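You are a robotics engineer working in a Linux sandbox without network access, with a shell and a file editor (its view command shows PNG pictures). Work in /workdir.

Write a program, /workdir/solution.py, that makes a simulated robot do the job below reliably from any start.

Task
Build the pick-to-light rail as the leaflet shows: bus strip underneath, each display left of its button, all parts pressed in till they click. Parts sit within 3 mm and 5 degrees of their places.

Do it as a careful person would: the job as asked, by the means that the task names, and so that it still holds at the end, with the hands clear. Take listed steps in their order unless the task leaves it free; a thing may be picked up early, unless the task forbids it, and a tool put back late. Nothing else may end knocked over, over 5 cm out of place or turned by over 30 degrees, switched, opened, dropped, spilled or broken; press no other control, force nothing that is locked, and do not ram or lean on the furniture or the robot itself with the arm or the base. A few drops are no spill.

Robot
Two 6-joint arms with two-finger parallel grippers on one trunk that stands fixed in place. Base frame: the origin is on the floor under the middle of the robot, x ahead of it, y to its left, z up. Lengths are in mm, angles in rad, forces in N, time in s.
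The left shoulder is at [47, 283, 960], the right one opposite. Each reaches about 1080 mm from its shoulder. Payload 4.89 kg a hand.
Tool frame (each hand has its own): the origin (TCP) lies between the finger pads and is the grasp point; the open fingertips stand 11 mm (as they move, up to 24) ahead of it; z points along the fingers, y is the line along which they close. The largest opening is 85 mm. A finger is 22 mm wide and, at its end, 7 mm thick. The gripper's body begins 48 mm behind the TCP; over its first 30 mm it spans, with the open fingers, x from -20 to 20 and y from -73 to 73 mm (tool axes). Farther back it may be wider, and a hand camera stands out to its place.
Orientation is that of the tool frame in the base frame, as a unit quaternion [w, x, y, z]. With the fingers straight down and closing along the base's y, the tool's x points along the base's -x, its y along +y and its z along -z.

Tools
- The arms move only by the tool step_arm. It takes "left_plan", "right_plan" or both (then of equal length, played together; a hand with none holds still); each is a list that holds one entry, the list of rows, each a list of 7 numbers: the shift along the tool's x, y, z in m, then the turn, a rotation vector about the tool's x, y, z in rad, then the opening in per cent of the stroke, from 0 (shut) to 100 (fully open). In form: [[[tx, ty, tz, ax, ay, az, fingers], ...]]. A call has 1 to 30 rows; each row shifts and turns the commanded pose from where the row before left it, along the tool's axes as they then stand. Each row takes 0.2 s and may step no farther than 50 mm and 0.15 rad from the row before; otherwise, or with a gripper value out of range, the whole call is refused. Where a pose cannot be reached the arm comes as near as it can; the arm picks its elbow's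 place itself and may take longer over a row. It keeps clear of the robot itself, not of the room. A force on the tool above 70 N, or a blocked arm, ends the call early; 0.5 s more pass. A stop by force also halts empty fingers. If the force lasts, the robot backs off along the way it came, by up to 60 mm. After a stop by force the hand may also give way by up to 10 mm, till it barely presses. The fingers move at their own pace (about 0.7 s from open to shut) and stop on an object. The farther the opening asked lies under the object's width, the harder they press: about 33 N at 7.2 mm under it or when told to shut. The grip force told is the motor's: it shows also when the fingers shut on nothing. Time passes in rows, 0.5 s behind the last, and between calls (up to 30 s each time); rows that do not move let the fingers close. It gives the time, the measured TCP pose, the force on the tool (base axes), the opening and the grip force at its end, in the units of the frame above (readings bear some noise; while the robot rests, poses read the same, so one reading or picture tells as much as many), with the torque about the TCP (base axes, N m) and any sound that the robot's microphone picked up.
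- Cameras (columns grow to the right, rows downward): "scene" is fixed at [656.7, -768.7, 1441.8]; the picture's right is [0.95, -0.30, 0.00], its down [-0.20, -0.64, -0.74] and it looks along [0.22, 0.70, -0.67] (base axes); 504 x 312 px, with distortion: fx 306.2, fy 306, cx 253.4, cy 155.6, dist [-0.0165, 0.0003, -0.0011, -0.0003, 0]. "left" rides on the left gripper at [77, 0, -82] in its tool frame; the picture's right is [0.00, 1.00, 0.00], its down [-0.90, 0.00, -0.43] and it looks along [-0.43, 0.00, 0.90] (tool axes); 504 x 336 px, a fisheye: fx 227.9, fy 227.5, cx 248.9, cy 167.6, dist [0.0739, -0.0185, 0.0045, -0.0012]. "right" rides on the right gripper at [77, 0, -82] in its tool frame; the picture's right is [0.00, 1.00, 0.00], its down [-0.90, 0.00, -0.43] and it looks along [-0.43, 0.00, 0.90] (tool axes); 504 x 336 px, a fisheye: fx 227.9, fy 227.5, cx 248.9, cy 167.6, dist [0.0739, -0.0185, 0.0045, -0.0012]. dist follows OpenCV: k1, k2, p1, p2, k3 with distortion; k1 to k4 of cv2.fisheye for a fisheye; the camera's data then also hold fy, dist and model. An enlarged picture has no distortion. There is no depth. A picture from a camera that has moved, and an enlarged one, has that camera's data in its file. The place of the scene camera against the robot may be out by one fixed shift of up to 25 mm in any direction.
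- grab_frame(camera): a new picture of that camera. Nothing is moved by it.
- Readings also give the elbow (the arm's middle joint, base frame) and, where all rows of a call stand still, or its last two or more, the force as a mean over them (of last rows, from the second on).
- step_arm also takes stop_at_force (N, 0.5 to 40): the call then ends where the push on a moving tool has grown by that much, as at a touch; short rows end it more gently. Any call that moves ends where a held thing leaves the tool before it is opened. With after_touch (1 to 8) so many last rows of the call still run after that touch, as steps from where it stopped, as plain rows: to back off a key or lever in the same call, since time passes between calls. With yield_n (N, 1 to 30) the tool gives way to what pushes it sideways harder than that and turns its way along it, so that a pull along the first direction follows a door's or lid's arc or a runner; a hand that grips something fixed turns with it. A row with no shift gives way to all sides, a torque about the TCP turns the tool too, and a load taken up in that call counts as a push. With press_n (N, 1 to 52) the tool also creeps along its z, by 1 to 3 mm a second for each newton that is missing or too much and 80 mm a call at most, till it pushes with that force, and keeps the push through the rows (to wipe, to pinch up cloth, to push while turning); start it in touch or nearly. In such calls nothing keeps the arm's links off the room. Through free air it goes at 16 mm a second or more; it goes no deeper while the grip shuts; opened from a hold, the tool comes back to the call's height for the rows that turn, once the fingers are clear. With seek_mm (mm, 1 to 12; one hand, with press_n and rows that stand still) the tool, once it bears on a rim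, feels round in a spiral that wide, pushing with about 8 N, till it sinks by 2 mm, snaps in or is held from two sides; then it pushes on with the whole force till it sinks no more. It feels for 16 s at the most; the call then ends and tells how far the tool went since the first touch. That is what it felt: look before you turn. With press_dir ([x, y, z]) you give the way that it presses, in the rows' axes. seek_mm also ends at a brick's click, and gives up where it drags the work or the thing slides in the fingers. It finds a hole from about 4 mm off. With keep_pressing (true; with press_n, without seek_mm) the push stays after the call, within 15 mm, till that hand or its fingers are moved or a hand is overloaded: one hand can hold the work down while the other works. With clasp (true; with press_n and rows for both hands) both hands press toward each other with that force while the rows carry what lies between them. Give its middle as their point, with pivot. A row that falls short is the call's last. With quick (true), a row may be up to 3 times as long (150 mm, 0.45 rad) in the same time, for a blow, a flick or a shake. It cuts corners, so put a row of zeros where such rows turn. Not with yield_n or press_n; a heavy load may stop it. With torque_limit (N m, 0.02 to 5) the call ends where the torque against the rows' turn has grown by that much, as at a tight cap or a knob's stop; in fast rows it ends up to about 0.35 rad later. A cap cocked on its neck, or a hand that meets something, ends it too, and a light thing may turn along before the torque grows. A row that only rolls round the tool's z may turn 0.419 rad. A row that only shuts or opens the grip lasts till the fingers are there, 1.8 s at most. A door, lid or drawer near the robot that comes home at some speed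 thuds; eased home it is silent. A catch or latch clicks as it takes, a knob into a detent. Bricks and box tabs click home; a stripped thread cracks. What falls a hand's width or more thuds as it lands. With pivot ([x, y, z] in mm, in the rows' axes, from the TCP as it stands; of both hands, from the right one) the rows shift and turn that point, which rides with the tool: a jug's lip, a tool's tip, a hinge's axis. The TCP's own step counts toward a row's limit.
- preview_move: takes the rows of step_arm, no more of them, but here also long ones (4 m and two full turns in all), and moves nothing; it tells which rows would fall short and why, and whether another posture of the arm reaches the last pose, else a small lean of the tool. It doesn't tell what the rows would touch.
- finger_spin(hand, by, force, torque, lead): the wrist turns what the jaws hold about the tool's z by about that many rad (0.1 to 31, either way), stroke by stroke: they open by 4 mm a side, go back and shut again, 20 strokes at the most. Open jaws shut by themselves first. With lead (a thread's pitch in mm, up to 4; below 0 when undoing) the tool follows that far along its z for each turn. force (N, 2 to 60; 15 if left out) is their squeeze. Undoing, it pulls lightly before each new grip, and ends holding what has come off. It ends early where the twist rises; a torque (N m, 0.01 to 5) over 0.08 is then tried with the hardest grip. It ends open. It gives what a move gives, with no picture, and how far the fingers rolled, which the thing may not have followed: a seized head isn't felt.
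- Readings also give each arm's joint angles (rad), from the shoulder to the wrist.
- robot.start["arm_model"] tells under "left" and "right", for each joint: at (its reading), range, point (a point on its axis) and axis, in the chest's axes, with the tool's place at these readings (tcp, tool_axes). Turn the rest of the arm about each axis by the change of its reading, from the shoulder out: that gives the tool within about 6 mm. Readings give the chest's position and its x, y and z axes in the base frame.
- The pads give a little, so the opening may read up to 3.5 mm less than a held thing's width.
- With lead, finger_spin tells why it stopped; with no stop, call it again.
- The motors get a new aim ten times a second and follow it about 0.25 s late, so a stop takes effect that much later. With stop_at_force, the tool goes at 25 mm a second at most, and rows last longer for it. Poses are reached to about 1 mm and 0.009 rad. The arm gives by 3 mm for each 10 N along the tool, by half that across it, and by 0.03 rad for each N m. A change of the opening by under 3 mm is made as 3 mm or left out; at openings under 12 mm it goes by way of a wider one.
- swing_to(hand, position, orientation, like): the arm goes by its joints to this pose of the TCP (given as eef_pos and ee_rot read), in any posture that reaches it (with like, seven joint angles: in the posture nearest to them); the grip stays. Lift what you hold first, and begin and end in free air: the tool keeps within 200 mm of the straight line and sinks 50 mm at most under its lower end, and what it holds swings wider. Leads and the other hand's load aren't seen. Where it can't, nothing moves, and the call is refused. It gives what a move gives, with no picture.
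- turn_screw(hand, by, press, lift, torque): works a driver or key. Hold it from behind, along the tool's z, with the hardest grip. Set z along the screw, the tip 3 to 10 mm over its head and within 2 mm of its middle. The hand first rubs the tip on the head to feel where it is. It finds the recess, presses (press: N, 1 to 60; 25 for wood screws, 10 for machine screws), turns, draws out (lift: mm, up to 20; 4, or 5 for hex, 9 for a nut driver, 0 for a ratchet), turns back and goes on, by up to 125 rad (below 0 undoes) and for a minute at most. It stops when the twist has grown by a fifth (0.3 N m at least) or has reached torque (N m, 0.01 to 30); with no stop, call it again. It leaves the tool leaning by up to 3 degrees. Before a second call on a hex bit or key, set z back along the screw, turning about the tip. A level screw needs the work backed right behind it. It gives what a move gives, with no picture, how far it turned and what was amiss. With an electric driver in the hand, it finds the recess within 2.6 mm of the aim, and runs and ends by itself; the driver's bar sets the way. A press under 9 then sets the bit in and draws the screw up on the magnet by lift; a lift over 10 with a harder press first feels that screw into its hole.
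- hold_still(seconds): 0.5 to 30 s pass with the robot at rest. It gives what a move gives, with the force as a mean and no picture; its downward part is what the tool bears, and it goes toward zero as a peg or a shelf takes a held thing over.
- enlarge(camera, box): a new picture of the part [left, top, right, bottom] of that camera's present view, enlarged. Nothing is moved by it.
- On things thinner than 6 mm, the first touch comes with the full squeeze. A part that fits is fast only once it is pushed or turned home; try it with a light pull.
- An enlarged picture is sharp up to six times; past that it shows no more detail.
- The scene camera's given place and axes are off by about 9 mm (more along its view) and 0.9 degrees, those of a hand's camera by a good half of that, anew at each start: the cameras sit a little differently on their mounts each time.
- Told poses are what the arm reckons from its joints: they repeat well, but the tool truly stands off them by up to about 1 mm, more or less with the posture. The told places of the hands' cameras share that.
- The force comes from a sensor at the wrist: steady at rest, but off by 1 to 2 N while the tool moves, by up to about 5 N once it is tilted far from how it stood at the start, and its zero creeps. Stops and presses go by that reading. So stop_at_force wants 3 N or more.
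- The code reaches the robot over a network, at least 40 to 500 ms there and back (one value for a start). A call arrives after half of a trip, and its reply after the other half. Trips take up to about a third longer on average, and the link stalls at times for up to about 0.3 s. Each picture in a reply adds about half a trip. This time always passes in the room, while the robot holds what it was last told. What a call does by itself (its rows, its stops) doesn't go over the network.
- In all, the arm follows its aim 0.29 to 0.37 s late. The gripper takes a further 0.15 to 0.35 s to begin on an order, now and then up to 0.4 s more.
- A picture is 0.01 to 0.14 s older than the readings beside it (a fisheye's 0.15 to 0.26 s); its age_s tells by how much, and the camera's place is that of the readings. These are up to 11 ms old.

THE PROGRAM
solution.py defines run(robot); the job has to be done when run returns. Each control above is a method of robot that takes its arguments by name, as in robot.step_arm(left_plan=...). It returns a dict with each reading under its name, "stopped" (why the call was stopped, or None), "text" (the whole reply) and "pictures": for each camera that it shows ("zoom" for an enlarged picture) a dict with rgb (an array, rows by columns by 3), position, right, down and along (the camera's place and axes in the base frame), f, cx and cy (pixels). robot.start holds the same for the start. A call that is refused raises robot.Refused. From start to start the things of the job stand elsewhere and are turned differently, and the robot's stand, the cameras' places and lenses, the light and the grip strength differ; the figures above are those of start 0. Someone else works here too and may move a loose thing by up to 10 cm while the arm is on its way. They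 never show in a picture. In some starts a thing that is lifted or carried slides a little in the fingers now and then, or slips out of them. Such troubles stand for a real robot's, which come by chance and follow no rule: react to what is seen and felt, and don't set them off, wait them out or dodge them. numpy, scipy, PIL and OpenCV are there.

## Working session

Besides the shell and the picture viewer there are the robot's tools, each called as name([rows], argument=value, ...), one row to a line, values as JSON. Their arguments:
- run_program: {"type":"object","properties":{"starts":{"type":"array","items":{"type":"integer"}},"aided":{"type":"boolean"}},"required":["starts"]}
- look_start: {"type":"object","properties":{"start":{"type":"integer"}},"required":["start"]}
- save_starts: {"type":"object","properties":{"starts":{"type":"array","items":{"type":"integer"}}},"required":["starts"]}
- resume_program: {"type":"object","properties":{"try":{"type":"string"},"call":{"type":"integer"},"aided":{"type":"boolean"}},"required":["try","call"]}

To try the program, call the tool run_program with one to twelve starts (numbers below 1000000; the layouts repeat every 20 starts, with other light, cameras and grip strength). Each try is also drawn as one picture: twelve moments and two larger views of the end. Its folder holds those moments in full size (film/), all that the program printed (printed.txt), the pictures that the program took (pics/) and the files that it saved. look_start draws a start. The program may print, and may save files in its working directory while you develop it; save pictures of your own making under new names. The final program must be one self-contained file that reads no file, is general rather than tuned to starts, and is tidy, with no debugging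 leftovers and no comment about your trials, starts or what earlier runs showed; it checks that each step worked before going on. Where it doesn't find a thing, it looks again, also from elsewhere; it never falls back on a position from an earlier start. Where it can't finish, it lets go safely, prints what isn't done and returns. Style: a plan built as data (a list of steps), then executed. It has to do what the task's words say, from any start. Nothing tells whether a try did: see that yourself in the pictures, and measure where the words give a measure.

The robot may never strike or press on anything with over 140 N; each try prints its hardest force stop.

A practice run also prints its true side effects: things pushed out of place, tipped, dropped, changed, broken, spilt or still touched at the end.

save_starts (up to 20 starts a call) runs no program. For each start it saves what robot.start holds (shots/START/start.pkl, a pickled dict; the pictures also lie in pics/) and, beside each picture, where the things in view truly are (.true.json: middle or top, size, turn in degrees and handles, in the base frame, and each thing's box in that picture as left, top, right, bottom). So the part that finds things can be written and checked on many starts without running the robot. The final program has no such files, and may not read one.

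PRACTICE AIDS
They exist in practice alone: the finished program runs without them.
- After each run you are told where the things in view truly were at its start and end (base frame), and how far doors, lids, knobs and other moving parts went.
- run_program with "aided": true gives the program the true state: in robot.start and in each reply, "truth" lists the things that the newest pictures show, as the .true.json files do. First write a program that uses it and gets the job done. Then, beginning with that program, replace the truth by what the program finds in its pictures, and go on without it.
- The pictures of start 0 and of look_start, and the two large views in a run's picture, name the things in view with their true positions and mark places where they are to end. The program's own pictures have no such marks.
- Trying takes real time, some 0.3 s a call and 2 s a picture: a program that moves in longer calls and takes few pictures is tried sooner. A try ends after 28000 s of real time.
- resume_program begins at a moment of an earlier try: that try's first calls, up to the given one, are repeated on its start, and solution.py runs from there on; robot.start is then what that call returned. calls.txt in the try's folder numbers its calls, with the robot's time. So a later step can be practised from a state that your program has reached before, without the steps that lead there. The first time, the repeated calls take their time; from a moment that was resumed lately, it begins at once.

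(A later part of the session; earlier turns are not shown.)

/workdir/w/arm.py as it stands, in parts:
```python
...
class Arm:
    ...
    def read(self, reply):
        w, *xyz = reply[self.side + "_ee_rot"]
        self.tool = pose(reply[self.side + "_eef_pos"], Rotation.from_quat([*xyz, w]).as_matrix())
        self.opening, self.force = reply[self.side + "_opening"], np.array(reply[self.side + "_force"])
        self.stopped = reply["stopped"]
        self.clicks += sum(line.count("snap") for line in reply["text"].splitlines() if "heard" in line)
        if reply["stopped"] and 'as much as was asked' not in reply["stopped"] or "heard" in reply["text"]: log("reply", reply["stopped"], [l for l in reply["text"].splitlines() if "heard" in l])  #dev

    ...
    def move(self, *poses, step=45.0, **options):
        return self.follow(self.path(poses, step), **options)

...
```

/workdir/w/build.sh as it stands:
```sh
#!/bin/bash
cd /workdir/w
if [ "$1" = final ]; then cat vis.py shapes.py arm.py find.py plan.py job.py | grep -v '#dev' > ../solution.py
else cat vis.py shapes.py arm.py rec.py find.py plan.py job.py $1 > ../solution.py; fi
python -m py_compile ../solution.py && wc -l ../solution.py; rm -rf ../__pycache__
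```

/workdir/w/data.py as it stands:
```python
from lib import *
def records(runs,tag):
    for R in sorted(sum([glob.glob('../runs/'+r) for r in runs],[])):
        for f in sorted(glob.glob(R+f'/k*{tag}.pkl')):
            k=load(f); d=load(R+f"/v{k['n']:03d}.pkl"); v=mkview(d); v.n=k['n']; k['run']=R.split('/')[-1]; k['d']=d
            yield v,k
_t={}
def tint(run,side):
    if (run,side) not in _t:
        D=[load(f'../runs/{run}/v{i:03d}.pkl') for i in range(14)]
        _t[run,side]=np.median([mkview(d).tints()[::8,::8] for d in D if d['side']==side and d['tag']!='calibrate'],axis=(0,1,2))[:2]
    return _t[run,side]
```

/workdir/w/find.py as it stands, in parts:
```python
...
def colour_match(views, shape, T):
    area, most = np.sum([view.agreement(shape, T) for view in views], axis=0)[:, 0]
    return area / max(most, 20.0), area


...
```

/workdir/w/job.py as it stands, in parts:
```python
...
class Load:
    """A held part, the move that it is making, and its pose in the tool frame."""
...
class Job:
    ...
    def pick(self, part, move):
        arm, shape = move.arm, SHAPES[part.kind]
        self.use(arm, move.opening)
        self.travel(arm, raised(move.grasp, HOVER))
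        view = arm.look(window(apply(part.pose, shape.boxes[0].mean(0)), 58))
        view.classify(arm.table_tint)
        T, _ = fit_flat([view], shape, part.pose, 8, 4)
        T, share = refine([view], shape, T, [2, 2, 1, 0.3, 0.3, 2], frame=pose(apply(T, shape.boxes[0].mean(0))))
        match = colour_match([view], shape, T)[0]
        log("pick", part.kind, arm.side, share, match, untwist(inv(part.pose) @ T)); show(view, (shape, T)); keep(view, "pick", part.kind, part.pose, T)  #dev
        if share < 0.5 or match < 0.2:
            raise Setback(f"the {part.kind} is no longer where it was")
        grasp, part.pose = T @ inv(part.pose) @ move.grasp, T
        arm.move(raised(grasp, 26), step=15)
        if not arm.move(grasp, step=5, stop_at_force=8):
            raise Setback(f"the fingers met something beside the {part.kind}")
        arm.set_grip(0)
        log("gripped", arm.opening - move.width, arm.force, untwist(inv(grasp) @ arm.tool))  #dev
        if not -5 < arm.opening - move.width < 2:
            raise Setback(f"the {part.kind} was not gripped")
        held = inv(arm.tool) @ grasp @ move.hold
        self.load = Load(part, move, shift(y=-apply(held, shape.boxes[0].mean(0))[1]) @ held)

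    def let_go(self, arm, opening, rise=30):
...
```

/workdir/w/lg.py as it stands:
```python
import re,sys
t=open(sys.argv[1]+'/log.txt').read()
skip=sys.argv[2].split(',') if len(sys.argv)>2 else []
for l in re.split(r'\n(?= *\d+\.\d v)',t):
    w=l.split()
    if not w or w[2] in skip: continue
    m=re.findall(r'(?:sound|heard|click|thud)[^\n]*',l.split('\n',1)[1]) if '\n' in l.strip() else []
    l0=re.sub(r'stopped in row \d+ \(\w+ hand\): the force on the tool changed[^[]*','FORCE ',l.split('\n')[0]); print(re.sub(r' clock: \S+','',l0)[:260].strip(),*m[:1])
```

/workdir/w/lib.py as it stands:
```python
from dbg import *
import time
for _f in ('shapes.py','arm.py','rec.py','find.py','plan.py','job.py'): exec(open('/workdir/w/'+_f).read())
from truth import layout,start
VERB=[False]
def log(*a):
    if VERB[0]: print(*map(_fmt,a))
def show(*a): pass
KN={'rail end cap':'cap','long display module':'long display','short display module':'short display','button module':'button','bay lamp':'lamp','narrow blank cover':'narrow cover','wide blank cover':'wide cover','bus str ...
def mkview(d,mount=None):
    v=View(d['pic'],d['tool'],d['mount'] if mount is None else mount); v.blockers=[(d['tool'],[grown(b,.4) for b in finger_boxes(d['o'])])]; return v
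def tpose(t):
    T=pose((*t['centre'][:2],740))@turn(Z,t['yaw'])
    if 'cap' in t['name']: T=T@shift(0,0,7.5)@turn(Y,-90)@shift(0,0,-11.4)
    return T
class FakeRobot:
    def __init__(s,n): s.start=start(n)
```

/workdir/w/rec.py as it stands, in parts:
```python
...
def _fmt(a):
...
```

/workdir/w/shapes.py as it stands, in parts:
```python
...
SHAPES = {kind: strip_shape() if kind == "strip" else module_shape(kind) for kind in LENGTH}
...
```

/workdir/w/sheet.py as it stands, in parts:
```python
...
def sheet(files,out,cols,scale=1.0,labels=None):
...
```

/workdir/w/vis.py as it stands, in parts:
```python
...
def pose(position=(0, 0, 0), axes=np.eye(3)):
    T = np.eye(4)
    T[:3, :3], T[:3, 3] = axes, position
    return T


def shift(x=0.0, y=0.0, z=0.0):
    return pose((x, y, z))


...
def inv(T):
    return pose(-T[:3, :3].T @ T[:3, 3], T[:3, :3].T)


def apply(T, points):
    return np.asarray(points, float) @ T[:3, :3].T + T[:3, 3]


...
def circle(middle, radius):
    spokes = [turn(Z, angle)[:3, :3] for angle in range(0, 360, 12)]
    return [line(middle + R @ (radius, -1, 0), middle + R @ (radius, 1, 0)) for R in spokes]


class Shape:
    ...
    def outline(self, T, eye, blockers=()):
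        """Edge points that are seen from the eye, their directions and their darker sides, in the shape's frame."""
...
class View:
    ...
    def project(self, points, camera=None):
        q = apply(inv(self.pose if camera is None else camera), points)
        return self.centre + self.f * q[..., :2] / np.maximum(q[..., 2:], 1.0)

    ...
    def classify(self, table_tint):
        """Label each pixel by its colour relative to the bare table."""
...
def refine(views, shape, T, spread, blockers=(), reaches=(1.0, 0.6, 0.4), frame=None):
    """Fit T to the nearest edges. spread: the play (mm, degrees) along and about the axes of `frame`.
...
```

```bash
cd /workdir; w/build.sh
```

```text
1434 ../solution.py
```

run_program(starts=[3,6,10,13,1,12], aided=true)

```text
start 3: the program ran to its end; ended at 550 s after 270 calls; force stops 0; side effects: none; picture: runs/019_start3/film.png
truly, at the start (base frame, mm): light rail channel middle [813.0, 200.0, 749.0], turned -90.0 degrees; bus strip middle [728.0, 145.0, 754.0], turned -87.0 degrees; rail end cap middle [918.0, 160.0, 748.0], turned -170.0 degrees; long display module middle [670.0, -244.0, 751.0], turned 86.0 degrees; narrow blank cover middle [666.0, 527.0, 749.0], turned 121.0 degrees; short display module middle [902.0, 437.0, 751.0], turned -98.0 degrees; wide blank cover middle [944.0, 88.0, 749.0], turned -15.0 degrees; button module middle [651.0, -72.0, 751.0], turned -87.0 degrees; narrow blank cover middle [948.0, 311.0, 749.0], turned -143.0 degrees; short display module middle [936.0, -198.0, 751.0], turned 124.0 degrees; wide blank cover middle [813.0, 599.0, 749.0], turned -125.0 degrees; button module middle [877.0, 344.0, 751.0], turned 6.0 degrees; bay lamp middle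 [650.0, 203.0, 757.0], turned -11.0 degrees; rail end cap middle [989.0, 530.0, 748.0], turned -179.0 degrees
truly, at the end (base frame, mm): light rail channel middle [808.0, 200.0, 749.0], turned -90.0 degrees; bus strip middle [808.0, 200.0, 757.0], turned -90.0 degrees; rail end cap middle [808.0, -36.0, 762.0], turned -90.0 degrees; long display module middle [809.0, 386.0, 762.0], turned -91.0 degrees; narrow blank cover middle [808.0, 155.0, 760.0], turned 89.0 degrees; short display module middle [808.0, 294.0, 761.0], turned -89.0 degrees; wide blank cover middle [808.0, 219.0, 760.0], turned -90.0 degrees; button module middle [808.0, 37.0, 761.0], turned -90.0 degrees; narrow blank cover middle [808.0, 333.0, 760.0], turned -90.0 degrees; short display module middle [808.0, 116.0, 762.0], turned -91.0 degrees; wide blank cover middle [808.0, 71.0, 760.0], turned -90.0 degrees; button module middle [808.0, 185.0, 762.0], turned -90.0 degrees; bay lamp middle [808.0, -5.0, 767.0], turned -90.0 degrees; rail end cap middle [809.0, 436.0, 762.0], turned -90.0 degrees
The rail is built.

start 6: the program ran to its end; ended at 647 s after 310 calls; force stops 0; side effects: none; picture: runs/019_start6/film.png
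truly, at the start (base frame, mm): light rail channel middle [812.0, -26.0, 749.0], turned -89.0 degrees; bus strip middle [714.0, 79.0, 754.0], turned -93.0 degrees; rail end cap middle [911.0, 69.0, 748.0], turned 117.0 degrees; long display module middle [964.0, -329.0, 751.0], turned -16.0 degrees; narrow blank cover middle [799.0, 389.0, 749.0], turned 66.0 degrees; short display module middle [964.0, 331.0, 751.0], turned -46.0 degrees; wide blank cover middle [708.0, -191.0, 749.0], turned -17.0 degrees; button module middle [682.0, -361.0, 751.0], turned 141.0 degrees; narrow blank cover middle [884.0, -124.0, 749.0], turned -100.0 degrees; short display module middle [762.0, -347.0, 751.0], turned 52.0 degrees; wide blank cover middle [962.0, 162.0, 749.0], turned 116.0 degrees; button module middle [840.0, 265.0, 751.0], turned 176.0 degrees; bay lamp middle [636.0, 243.0, 757.0], turned -63.0 degrees; rail end cap middle [935.0, 5.0, 748.0], turned -141.0 degrees
truly, at the end (base frame, mm): light rail channel middle [805.0, -26.0, 749.0], turned -89.0 degrees; bus strip middle [804.0, -26.0, 757.0], turned -89.0 degrees; rail end cap middle [802.0, 210.0, 762.0], turned 91.0 degrees; long display module middle [803.0, 160.0, 762.0], turned -89.0 degrees; narrow blank cover middle [805.0, -70.0, 760.0], turned 91.0 degrees; short display module middle [804.0, 68.0, 762.0], turned -90.0 degrees; wide blank cover middle [804.0, -6.0, 760.0], turned -90.0 degrees; button module middle [806.0, -189.0, 761.0], turned 90.0 degrees; narrow blank cover middle [803.0, 108.0, 760.0], turned -90.0 degrees; short display module middle [805.0, -110.0, 762.0], turned -89.0 degrees; wide blank cover middle [806.0, -154.0, 760.0], turned 91.0 degrees; button module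 middle [805.0, -41.0, 762.0], turned 91.0 degrees; bay lamp middle [807.0, -231.0, 767.0], turned -89.0 degrees; rail end cap middle [807.0, -262.0, 762.0], turned -90.0 degrees
fit the button in place 11 from the arrow: the button is no longer where it was
The rail is built.

start 10: the program ran to its end; ended at 631 s after 276 calls; force stops 0; side effects: none; picture: runs/019_start10/film.png
truly, at the start (base frame, mm): light rail channel middle [781.0, 116.0, 749.0], turned -88.0 degrees; bus strip middle [719.0, 97.0, 754.0], turned -90.0 degrees; rail end cap middle [817.0, -185.0, 748.0], turned 98.0 degrees; long display module middle [700.0, -271.0, 751.0], turned -169.0 degrees; narrow blank cover middle [865.0, 516.0, 749.0], turned -44.0 degrees; short display module middle [785.0, 426.0, 751.0], turned -124.0 degrees; wide blank cover middle [857.0, 9.0, 749.0], turned -58.0 degrees; button module middle [645.0, 116.0, 751.0], turned 108.0 degrees; narrow blank cover middle [928.0, 236.0, 749.0], turned 89.0 degrees; short display module middle [968.0, -129.0, 751.0], turned -53.0 degrees; wide blank cover middle [926.0, 418.0, 749.0], turned 168.0 degrees; button module middle [650.0, 206.0, 751.0], turned 30.0 degrees; bay lamp middle [664.0, 296.0, 757.0], turned -89.0 degrees; rail end cap middle [906.0, 73.0, 748.0], turned 124.0 degrees
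truly, at the end (base frame, mm): light rail channel middle [776.0, 118.0, 749.0], turned -88.0 degrees; bus strip middle [776.0, 117.0, 757.0], turned -88.0 degrees; rail end cap middle [785.0, -118.0, 762.0], turned 92.0 degrees; long display module middle [769.0, 303.0, 761.0], turned -88.0 degrees; narrow blank cover middle [778.0, 73.0, 760.0], turned -88.0 degrees; short display module middle [772.0, 211.0, 762.0], turned -88.0 degrees; wide blank cover middle [775.0, 137.0, 760.0], turned -88.0 degrees; button module middle [777.0, 102.0, 762.0], turned 92.0 degrees; narrow blank cover middle [771.0, 251.0, 760.0], turned 93.0 degrees; short display module middle [779.0, 33.0, 762.0], turned -88.0 degrees; wide blank cover middle [781.0, -11.0, 760.0], turned 92.0 degrees; button module middle [783.0, -45.0, 761.0], turned 92.0 degrees; bay lamp middle [784.0, -87.0, 767.0], turned -88.0 degrees; rail end cap middle [767.0, 353.0, 762.0], turned 92.0 degrees
The rail is built.

start 13: the program ran to its end; ended at 1057 s after 464 calls; force stops 0; side effects: none; picture: runs/019_start13/film.png
truly, at the start (base frame, mm): light rail channel middle [806.0, -58.0, 749.0], turned -90.0 degrees; bus strip middle [733.0, 36.0, 754.0], turned -92.0 degrees; rail end cap middle [1016.0, -240.0, 748.0], turned 106.0 degrees; long display module middle [708.0, -414.0, 751.0], turned -55.0 degrees; narrow blank cover middle [647.0, 60.0, 749.0], turned -60.0 degrees; short display module middle [987.0, 166.0, 751.0], turned 107.0 degrees; wide blank cover middle [948.0, -216.0, 749.0], turned -71.0 degrees; button module middle [703.0, -326.0, 751.0], turned -159.0 degrees; narrow blank cover middle [643.0, -112.0, 749.0], turned -9.0 degrees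; short display module middle [899.0, -142.0, 751.0], turned -78.0 degrees; wide blank cover middle [940.0, -37.0, 749.0], turned 146.0 degrees; button module middle [771.0, 365.0, 751.0], turned 123.0 degrees; bay lamp middle [660.0, 218.0, 757.0], turned -79.0 degrees; rail end cap middle [933.0, 51.0, 748.0], turned -149.0 degrees
truly, at the end (base frame, mm): light rail channel middle [803.0, -59.0, 749.0], turned -90.0 degrees; bus strip middle [803.0, -58.0, 757.0], turned -90.0 degrees; rail end cap middle [1043.0, -268.0, 748.0], turned 113.0 degrees; long display module middle [801.0, 127.0, 761.0], turned -89.0 degrees; narrow blank cover middle [647.0, 60.0, 749.0], turned -60.0 degrees; short display module middle [803.0, -143.0, 762.0], turned -90.0 degrees; wide blank cover middle [948.0, -216.0, 749.0], turned -71.0 degrees; button module middle [803.0, -74.0, 762.0], turned -89.0 degrees; narrow blank cover middle [643.0, -112.0, 749.0], turned -9.0 degrees; short display module middle [802.0, 35.0, 761.0], turned -90.0 degrees; wide blank cover middle [940.0, -37.0, 749.0], turned 146.0 degrees; button module middle [804.0, -222.0, 761.0], turned 90.0 degrees; bay lamp middle [804.0, -264.0, 767.0], turned -90.0 degrees; rail end cap middle [801.0, 177.0, 762.0], turned -89.0 degrees
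fit the cap in place 1 from the arrow: the cap was not seen in the hand
fit the cap in place 1 from the arrow: the cap was not seen in the hand
fit the cap in place 13 from the arrow: the cap was not seen in the hand
fit the cap in place 13 from the arrow: the cap was not seen in the hand
fit the cap in place 13 from the arrow: the cap was not seen in the hand
fit the cap in place 13 from the arrow: the cap was not seen in the hand
fit the cap in place 13 from the arrow: the cap was not seen in the hand
fit the cap in place 13 from the arrow: the cap was not seen in the hand
fit the cap in place 13 from the arrow: the cap was not seen in the hand
Not done: fit the cap in place 13 from the arrow; fit the wide cover in place 6 from the arrow; fit the wide cover in place 10 from the arrow; fit the narrow cover in place 3 from the arrow; fit the narrow cover in place 8 from the arrow

start 1: the program ran to its end; ended at 801 s after 351 calls; force stops 0; side effects: none; picture: runs/019_start1/film.png
truly, at the start (base frame, mm): light rail channel middle [795.0, -44.0, 749.0], turned -86.0 degrees; bus strip middle [713.0, -50.0, 754.0], turned -90.0 degrees; rail end cap middle [895.0, -14.0, 748.0], turned -17.0 degrees; long display module middle [688.0, -352.0, 751.0], turned 80.0 degrees; narrow blank cover middle [853.0, 249.0, 749.0], turned 180.0 degrees; short display module middle [647.0, 227.0, 751.0], turned -27.0 degrees; wide blank cover middle [931.0, -362.0, 749.0], turned -171.0 degrees; button module middle [650.0, -221.0, 751.0], turned 72.0 degrees; narrow blank cover middle [656.0, -136.0, 749.0], turned 58.0 degrees; short display module middle [900.0, -139.0, 751.0], turned -3.0 degrees; wide blank cover middle [636.0, 55.0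, 749.0], turned -130.0 degrees; button module middle [834.0, 362.0, 751.0], turned -141.0 degrees; bay lamp middle [944.0, 273.0, 757.0], turned -165.0 degrees; rail end cap middle [913.0, 127.0, 748.0], turned 139.0 degrees
truly, at the end (base frame, mm): light rail channel middle [789.0, -45.0, 749.0], turned -86.0 degrees; bus strip middle [789.0, -45.0, 757.0], turned -86.0 degrees; rail end cap middle [804.0, -281.0, 762.0], turned -87.0 degrees; long display module middle [778.0, 141.0, 761.0], turned -86.0 degrees; narrow blank cover middle [781.0, 88.0, 760.0], turned 93.0 degrees; short display module middle [794.0, -129.0, 762.0], turned -86.0 degrees; wide blank cover middle [797.0, -173.0, 760.0], turned -87.0 degrees; button module middle [790.0, -60.0, 761.0], turned 94.0 degrees; narrow blank cover middle [792.0, -90.0, 760.0], turned 94.0 degrees; short display module middle [783.0, 49.0, 762.0], turned -86.0 degrees; wide blank cover middle [788.0, -26.0, 760.0], turned -87.0 degrees; button module middle [799.0, -208.0, 761.0], turned -86.0 degrees; bay lamp middle [802.0, -250.0, 767.0], turned 94.0 degrees; rail end cap middle [774.0, 190.0, 762.0], turned -86.0 degrees
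fit the lamp in place 12 from the arrow: the lamp is no longer where it was
fit the button in place 11 from the arrow: the arm was stopped on its way: stopped in row 5 (left hand): the held thing left the tool; the commanded pose is now the measured one
fit the cap in place 1 from the arrow: the arm was stopped on its way: stopped in row 15 (left hand): the held thing left the tool; the commanded pose is now the measured one
The rail is built.

start 12: the program ran to its end; ended at 678 s after 331 calls; force stops 0; side effects: none; picture: runs/019_start12/film.png
truly, at the start (base frame, mm): light rail channel middle [873.0, 194.0, 749.0], turned -90.0 degrees; bus strip middle [797.0, 127.0, 754.0], turned 88.0 degrees; rail end cap middle [834.0, -248.0, 748.0], turned -126.0 degrees; long display module middle [741.0, -275.0, 751.0], turned 105.0 degrees; narrow blank cover middle [954.0, 241.0, 749.0], turned 80.0 degrees; short display module middle [754.0, 472.0, 751.0], turned 121.0 degrees; wide blank cover middle [864.0, -141.0, 749.0], turned -137.0 degrees; button module middle [800.0, -145.0, 751.0], turned 0.0 degrees; narrow blank cover middle [999.0, -184.0, 749.0], turned 178.0 degrees; short display module middle [710.0, -69.0, 751.0], turned -103.0 degrees; wide blank cover middle [1007.0, 431.0, 749.0], turned 97.0 degrees; button module middle [837.0, 522.0, 751.0], turned 136.0 degrees; bay lamp middle [717.0, 226.0, 757.0], turned 155.0 degrees; rail end cap middle [732.0, 348.0, 748.0], turned 58.0 degrees
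truly, at the end (base frame, mm): light rail channel middle [864.0, 194.0, 749.0], turned -90.0 degrees; bus strip middle [864.0, 194.0, 757.0], turned -90.0 degrees; rail end cap middle [866.0, -42.0, 762.0], turned -90.0 degrees; long display module middle [863.0, 379.0, 761.0], turned -90.0 degrees; narrow blank cover middle [863.0, 327.0, 760.0], turned 91.0 degrees; short display module middle [863.0, 287.0, 761.0], turned -89.0 degrees; wide blank cover middle [865.0, 65.0, 760.0], turned -90.0 degrees; button module middle [864.0, 179.0, 761.0], turned 90.0 degrees; narrow blank cover middle [865.0, 149.0, 760.0], turned -90.0 degrees; short display module middle [865.0, 109.0, 762.0], turned -89.0 degrees; wide blank cover middle [864.0, 213.0, 760.0], turned 90.0 degrees; button module middle [866.0, 31.0, 761.0], turned 90.0 degrees; bay lamp middle [866.0, -11.0, 767.0], turned 90.0 degrees; rail end cap middle [862.0, 430.0, 762.0], turned 90.0 degrees
fit the cap in place 1 from the arrow: something is in the way of the cap
The rail is built.
```

```bash
cd /workdir; python w/lg.py runs/019_start13 found,travel,pressing,rail,touch,press,channel | grep -n -E "cap|SETBACK|set down" | cut -c1-200 | head -50; echo; python w/lg.py runs/019_start12 found,travel,pressing,rail,touch,press | grep -B8 -A6 SETBACK | cut -c1-200
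```

```text
21:172.5 v025 set down True [-0.40 0.12 -0.70 0.23 0.07 0.07]
42:307.4 v037 move cap 0 left False 36 <931.4 54.8 767.6|120.8 10.0 0.0> <712.9 26.6 747.5|-149.2 -90.0 0.0>
43:311.1 v038 pick cap left 0.63 0.97 [-0.31 0.89 -1.23 -0.32 0.02 -0.05]
45:320.4 v039 in hand cap 0.28 [-0.42 0.01 0.40 0.06 0.03 0.00]
46:320.4 v039 SETBACK fit the cap in place 1 from the arrow the cap was not seen in the hand
47:325.2 v040 in hand cap 0.33 [-0.97 -0.24 1.56 0.07 -3.25 -0.11]
48:359.7 v052 move cap 0 left False 36 <934.3 56.5 767.6|120.9 10.0 0.0> <680.9 -5.5 747.5|-149.1 -90.0 0.0>
49:378.6 v053 pick cap left 0.66 0.97 [-0.43 0.53 -0.81 -0.71 0.02 -0.05]
51:387.7 v054 in hand cap 0.35 [0.12 0.01 -0.54 0.10 3.71 -0.12]
52:387.7 v054 SETBACK fit the cap in place 1 from the arrow the cap was not seen in the hand
53:392.8 v055 in hand cap 0.40 [-0.85 -0.07 1.47 -0.02 -3.11 0.10]
54:425.8 v067 move cap 0 left False 54 <937.9 55.3 766.8|-149.9 20.0 0.0> <680.8 -5.3 747.5|-149.9 -90.0 0.0>
55:446.4 v068 pick cap left 0.59 0.97 [-0.21 1.75 -1.18 0.49 0.03 -0.00]
57:456.3 v069 in hand cap 0.95 [-0.52 0.02 -0.01 -0.25 2.80 0.35]
58:460.7 v069 set down True [-0.50 -0.18 0.14 0.22 0.01 0.14]
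59:464.1 v069 move cap 0 left False 54 <704.4 8.4 765.1|30.1 45.0 -0.0> <656.0 -30.0 740.0|-149.9 -0.0 0.0>
60:474.0 v070 pick cap left 0.94 0.99 [-0.55 -0.42 0.07 -0.04 -0.03 -0.00]
62:485.3 v071 in hand cap 0.92 [-0.37 0.06 0.04 0.01 -0.27 -0.00]
63:489.2 v071 set down True [-0.32 0.82 0.14 0.07 0.29 0.19]
64:492.6 v071 move cap 0 left True 54 <659.9 -27.7 772.6|30.1 0.0 0.0> <802.6 178.1 750.0|-89.8 0.0 -0.0>
65:495.3 v072 pick cap left 0.89 0.83 [0.13 0.30 -0.67 0.00 -0.03 0.20]
67:505.6 v073 in hand cap 0.94 [-0.20 0.06 0.11 -0.04 0.11 0.01]
69:519.0 v074 move cap 12 right False 36 <1010.3 -241.1 768.0|-163.8 20.0 0.0> <690.7 -42.9 747.5|151.2 -90.0 0.0>
70:529.4 v075 pick cap right 0.64 0.99 [-0.13 0.49 0.28 0.10 -0.00 -0.03]
72:539.1 v076 in hand cap 0.28 [-0.44 -0.01 0.06 -0.03 -0.98 0.04]
73:539.1 v076 SETBACK fit the cap in place 13 from the arrow the cap was not seen in the hand
74:544.9 v077 in hand cap 0.35 [-0.49 0.15 0.16 0.00 -0.95 0.06]
75:580.5 v089 move cap 12 right False 36 <1020.1 -248.1 768.0|-145.5 20.0 0.0> <645.6 143.9 747.5|169.5 -90.0 0.0>
76:599.5 v090 pick cap right 0.67 0.99 [0.07 0.30 -0.12 -0.11 0.01 -0.04]
78:609.9 v091 in hand cap 0.31 [-0.38 0.14 0.62 -0.01 -1.09 0.05]
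79:609.9 v091 SETBACK fit the cap in place 13 from the arrow the cap was not seen in the hand
80:616.2 v092 in hand cap 0.33 [-0.36 0.16 0.64 0.05 -1.01 0.02]
81:651.5 v104 move cap 12 right False 36 <1024.8 -246.1 768.0|-155.1 20.0 0.0> <690.0 -44.3 747.5|159.9 -90.0 0.0>
82:671.5 v105 pick cap right 0.64 0.99 [-0.13 0.32 -0.21 -0.16 0.01 -0.02]
84:681.5 v106 in hand cap 0.26 [-0.05 -0.05 0.42 0.02 -0.94 -0.01]
85:681.5 v106 SETBACK fit the cap in place 13 from the arrow the cap was not seen in the hand
86:687.2 v107 in hand cap 0.34 [-0.03 0.02 0.48 0.00 -0.89 0.00]
87:722.9 v119 move cap 12 right False 36 <1029.2 -251.0 768.0|-157.4 20.0 0.0> <651.9 151.8 747.5|112.6 -90.0 0.0>
88:743.9 v120 pick cap right 0.74 0.99 [0.01 0.73 0.32 -0.02 -0.01 -0.03]
90:766.9 v121 in hand cap 0.25 [-0.15 0.03 0.21 -0.02 -0.10 -0.00]
91:766.9 v121 SETBACK fit the cap in place 13 from the arrow the cap was not seen in the hand
92:785.0 v122 in hand cap 0.29 [-0.38 -0.04 0.59 0.04 -0.91 -0.01]
93:820.2 v134 move cap 12 right False 36 <1032.1 -258.2 768.0|-157.9 20.0 0.0> <708.2 -85.9 747.5|157.1 -90.0 0.0>
94:839.2 v135 pick cap right 0.73 0.98 [-0.14 0.23 0.22 0.27 0.01 -0.01]
96:848.9 v136 in hand cap 0.29 [-0.47 0.09 -0.08 0.05 -1.10 -0.02]
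97:848.9 v136 SETBACK fit the cap in place 13 from the arrow the cap was not seen in the hand
98:854.4 v137 in hand cap 0.30 [-0.47 0.07 -0.02 0.07 -1.06 -0.03]
99:890.0 v149 move cap 12 right False 36 <1034.4 -261.9 768.0|-157.1 20.0 0.0> <651.9 151.8 747.5|112.9 -90.0 0.0>
100:909.3 v150 pick cap right 0.67 0.99 [0.37 0.31 -0.20 0.24 0.00 -0.03]
102:931.7 v151 in hand cap 0.28 [-0.65 0.02 0.81 -0.08 -0.99 0.09]

268.6 v034 gripped -0.10 [-0.70 -0.10 0.40] [-0.58 0.03 -0.49 0.06 -0.15 0.21]
272.8 v035 in hand button 0.97 [-0.71 0.09 -0.12 -0.07 -0.13 0.25]
281.1 v036 reply None ['heard: snap']
285.9 v036 move cap 0 left False 54 <724.9 334.2 766.0|58.3 -38.0 0.0> <704.0 -54.0 740.0|58.3 -0.0 0.0>
289.9 v037 pick cap left 0.82 0.71 [-0.77 1.01 -2.34 -0.12 -0.03 0.01]
296.8 v037 gripped -0.10 [0.20 -0.80 0.70] [0.61 -0.09 -0.19 -0.03 -0.18 -0.10]
301.2 v038 in hand cap 0.57 [-6.06 -0.11 0.62 -0.00 -0.04 0.12]
304.0 v038 set down True [-0.09 -0.33 10.55 0.00 0.05 -0.07]
304.0 v038 SETBACK fit the cap in place 1 from the arrow something is in the way of the cap
309.8 v039 in hand cap 0.85 [-1.52 -0.04 3.72 -0.02 5.03 0.03]
313.8 v039 set down True [2.16 0.64 0.11 0.14 0.13 0.04]
343.6 v051 channel <867.0 193.1 740.0|-89.8 -0.0 -0.0> 0.81
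343.6 v051 move cap 0 left False 54 <728.9 342.4 766.0|59.2 -38.0 0.0> <704.0 -54.0 740.0|59.2 0.0 0.0>
360.0 v052 pick cap left 0.87 0.71 [-1.03 0.43 -1.81 -0.92 -0.03 0.00]
366.1 v052 gripped -0.10 [0.20 -1.20 0.50] [-0.24 -0.09 -0.24 0.06 0.09 0.06]
```

```bash
cd /workdir; cat w/sheet.py; R=runs/019_start13; python w/sheet.py /tmp/s.png 3 0.8 $R/o038.jpg $R/o039.jpg $R/o076.jpg $R/o069.jpg runs/019_start12/o038.jpg runs/019_start12/o039.jpg
```

```text
import sys
from PIL import Image, ImageDraw
def sheet(files,out,cols,scale=1.0,labels=None):
    ims=[Image.open(f).convert('RGB') if isinstance(f,str) else Image.fromarray(f) for f in files]
    ims=[i.resize((int(i.width*scale),int(i.height*scale)),Image.LANCZOS) for i in ims]
    w=max(i.width for i in ims);h=max(i.height for i in ims)
    rows=(len(ims)+cols-1)//cols
    S=Image.new('RGB',(w*cols,h*rows))
    d=ImageDraw.Draw(S)
    for k,i in enumerate(ims):
        S.paste(i,((k%cols)*w,(k//cols)*h))
        d.text(((k%cols)*w+3,(k//cols)*h+3),str(labels[k] if labels else k),fill=(255,255,0))
    S.save(out)
if __name__=='__main__':
    sheet(sys.argv[4:],sys.argv[1],int(sys.argv[2]),float(sys.argv[3]),[f.split('/')[-1] for f in sys.argv[4:]])
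```

View /tmp/s.png

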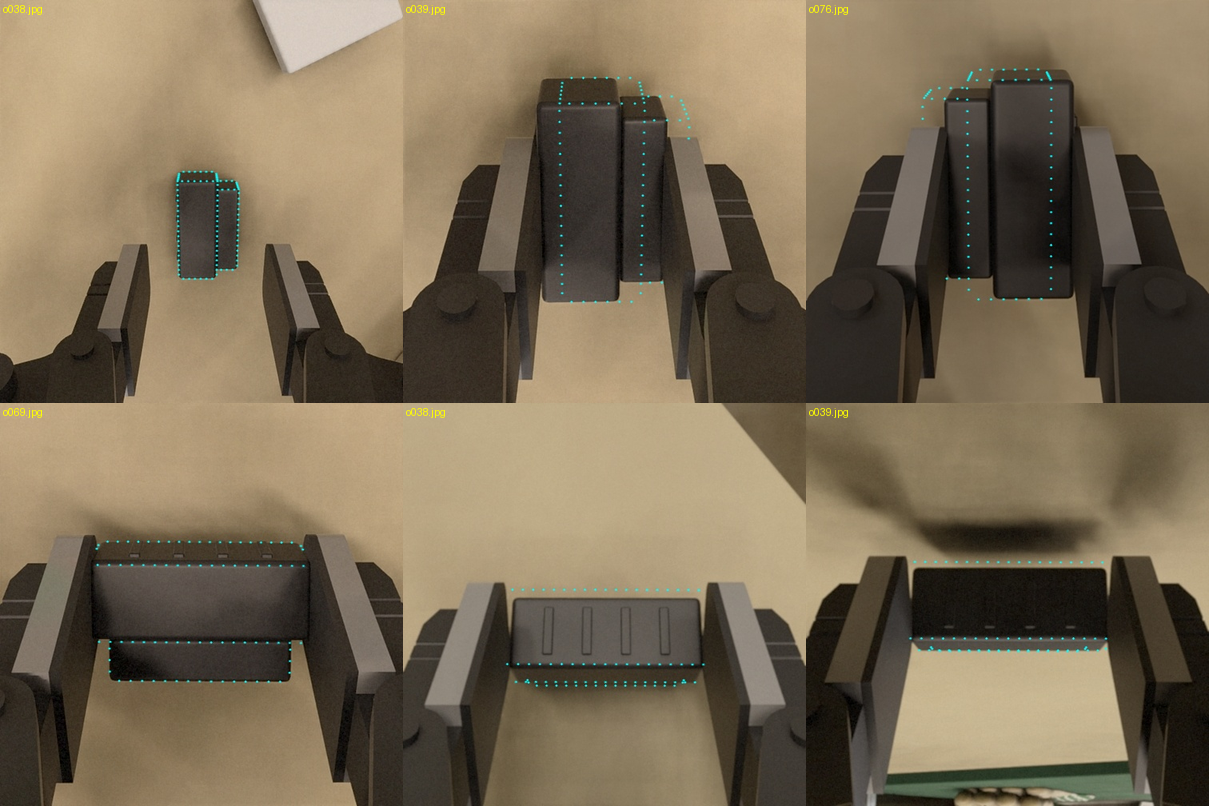

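```bash
cd /workdir/w; python - <<'E'
s=open('job.py').read()
s=s.replace('''        held = inv(arm.tool) @ grasp @ move.hold
        self.load = Load(part, move, shift(y=-apply(held, shape.boxes[0].mean(0))[1]) @ held)
''','''        miss = inv(arm.tool) @ grasp
        self.load = Load(part, move, shift(y=-miss[1, 3]) @ miss @ move.hold)
''')
open('job.py','w').write(s)
E
cat > tmp1.py <<'E'
from data import *
ims=[]
for v,k in records(['019_start12'],'hand'):
    if k['n'] not in (38,39,53,55): continue
    sh=SHAPES[k['kind']]; v.classify(tint(k['run'],k['d']['side']))
    print(k['n'],k['kind'],_fmt(v.tool), _fmt(inv(v.tool)@k['T0']))
    tr=[t for t in k['d']['truth'] if 'cap' in t['name']]; print([(np.round(t['centre']),t['size']) for t in tr], apply(k['T0'],(0,0,11.4)).round(1), apply(k['T'],(0,0,11.4)).round(1))
    pads = pose(apply(k['T0'], sh.boxes[0].mean(0)), v.tool[:3, :3])
    f=refine([v], sh, k['T0'], [1, 0.5, 1, 0.7, 0.4, 0.7], frame=pads, reaches=(1.2, 0.7, 0.4)); print(f[1],colour_match([v],sh,f[0]),colour_match([v],sh,k['T']))
    im=np.ascontiguousarray((255*(v.rgb/255.)**0.6).astype(np.uint8))
    for j,T in enumerate((k['T0'],k['T'])):
        P=sh.outline(T,v.eye,v.blockers)[0]
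        for u,w in v.project(apply(T,P)): cv2.circle(im,(int(u*16),int(w*16)),12,[(0,255,255),(255,0,255)][j],-1,cv2.LINE_AA,4)
    ims.append(im)
from sheet import sheet
sheet(ims,'/tmp/s.png',2,1.1)
E
python tmp1.py
```

```text
Traceback (most recent call last):
  File "/workdir/w/tmp1.py", line 6, in <module>
    print(k['n'],k['kind'],_fmt(v.tool), _fmt(inv(v.tool)@k['T0']))
                           ^^^^
NameError: name '_fmt' is not defined
```

View /tmp/s.png

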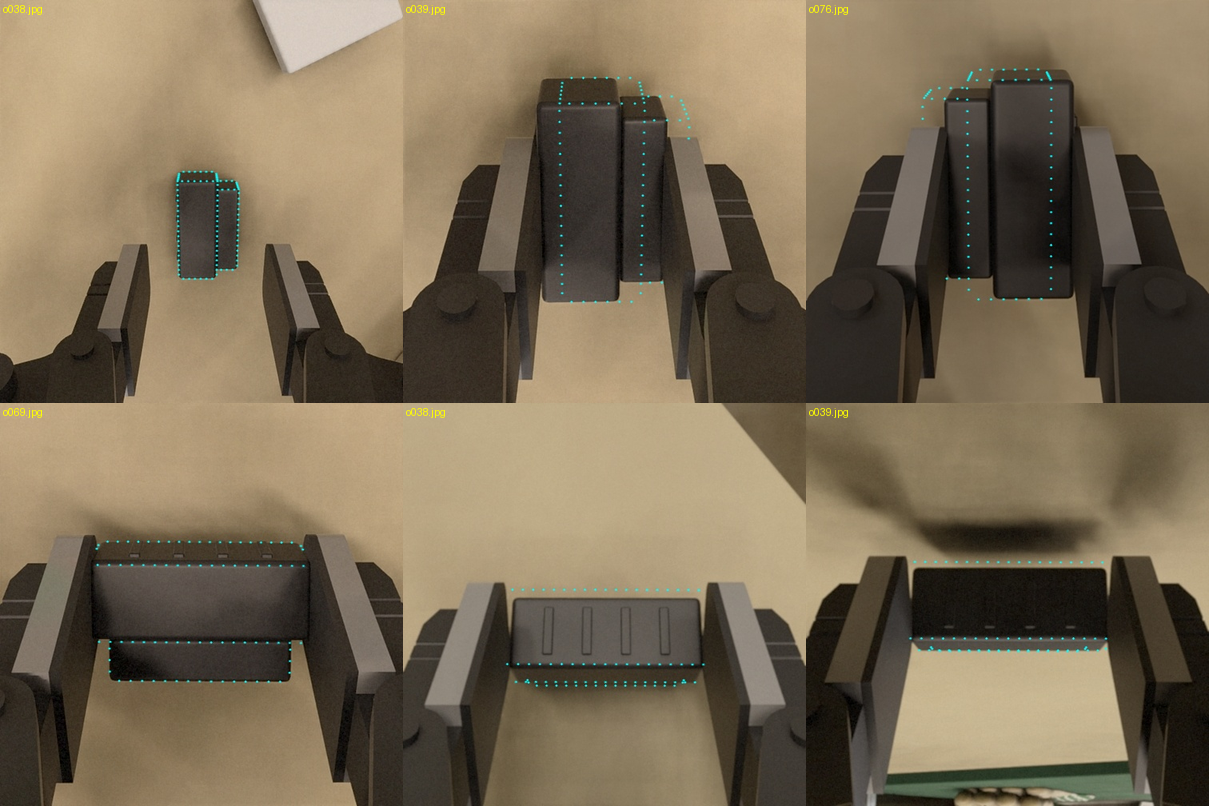

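```bash
cd /workdir/w; sed -i 's/^from data import \*/from data import *\nfrom lib import _fmt/' tmp1.py; python tmp1.py
```

```text
38 cap <713.9 -38.9 782.0|58.6 52.0 0.4> <-9.4 -0.0 30.6|0.1 -51.8 0.1>
[(array([ 834., -248.,  748.]), [15.0, 40.0, 23.0]), (array([705., -53., 752.]), [15.0, 40.0, 23.0])] [704.2 -54.5 767.1] [706.  -51.8 762. ]
0.19230769230769232 (np.float64(-0.29981844266514557), np.float64(-14.539788864168637)) (np.float64(0.5433458484701031), np.float64(26.15516720557985))
39 cap <720.9 331.8 775.9|58.5 -38.0 0.1> <-15.5 -0.2 31.3|0.2 -51.9 0.0>
[(array([ 834., -248.,  748.]), [15.0, 40.0, 23.0]), (array([737., 358., 757.]), [15.0, 40.0, 23.0])] [731.4 348.8 760.8] [733.3 351.8 758.4]
0.40789473684210525 (np.float64(0.3437407164273584), np.float64(14.944065033600715)) (np.float64(0.6748243528332102), np.float64(28.32782751723899))
53 cap <713.6 -38.2 778.8|59.0 51.9 -0.2> <-8.7 0.0 30.6|0.0 -52.1 -0.1>
[(array([ 834., -248.,  748.]), [15.0, 40.0, 23.0]), (array([705., -53., 766.]), [15.0, 40.0, 23.0])] [704.  -54.4 764.5] [704.  -54.4 762.4]
0.7 (np.float64(0.8803432140457762), np.float64(43.63834346029295)) (np.float64(0.9070585722526904), np.float64(47.38862122327969))
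55 cap <865.6 434.2 810.2|90.1 -0.3 0.2> <5.2 -0.0 32.8|-0.2 0.3 0.0>
[(array([ 834., -248.,  748.]), [15.0, 40.0, 23.0]), (array([866., 429., 790.]), [15.0, 40.0, 23.0])] [865.5 429.1 788.8] [865.5 429.5 788.6]
0.8444444444444444 (np.float64(0.945309270781147), np.float64(50.64496125689955)) (np.float64(0.945309270781147), np.float64(50.64496125689955))
```

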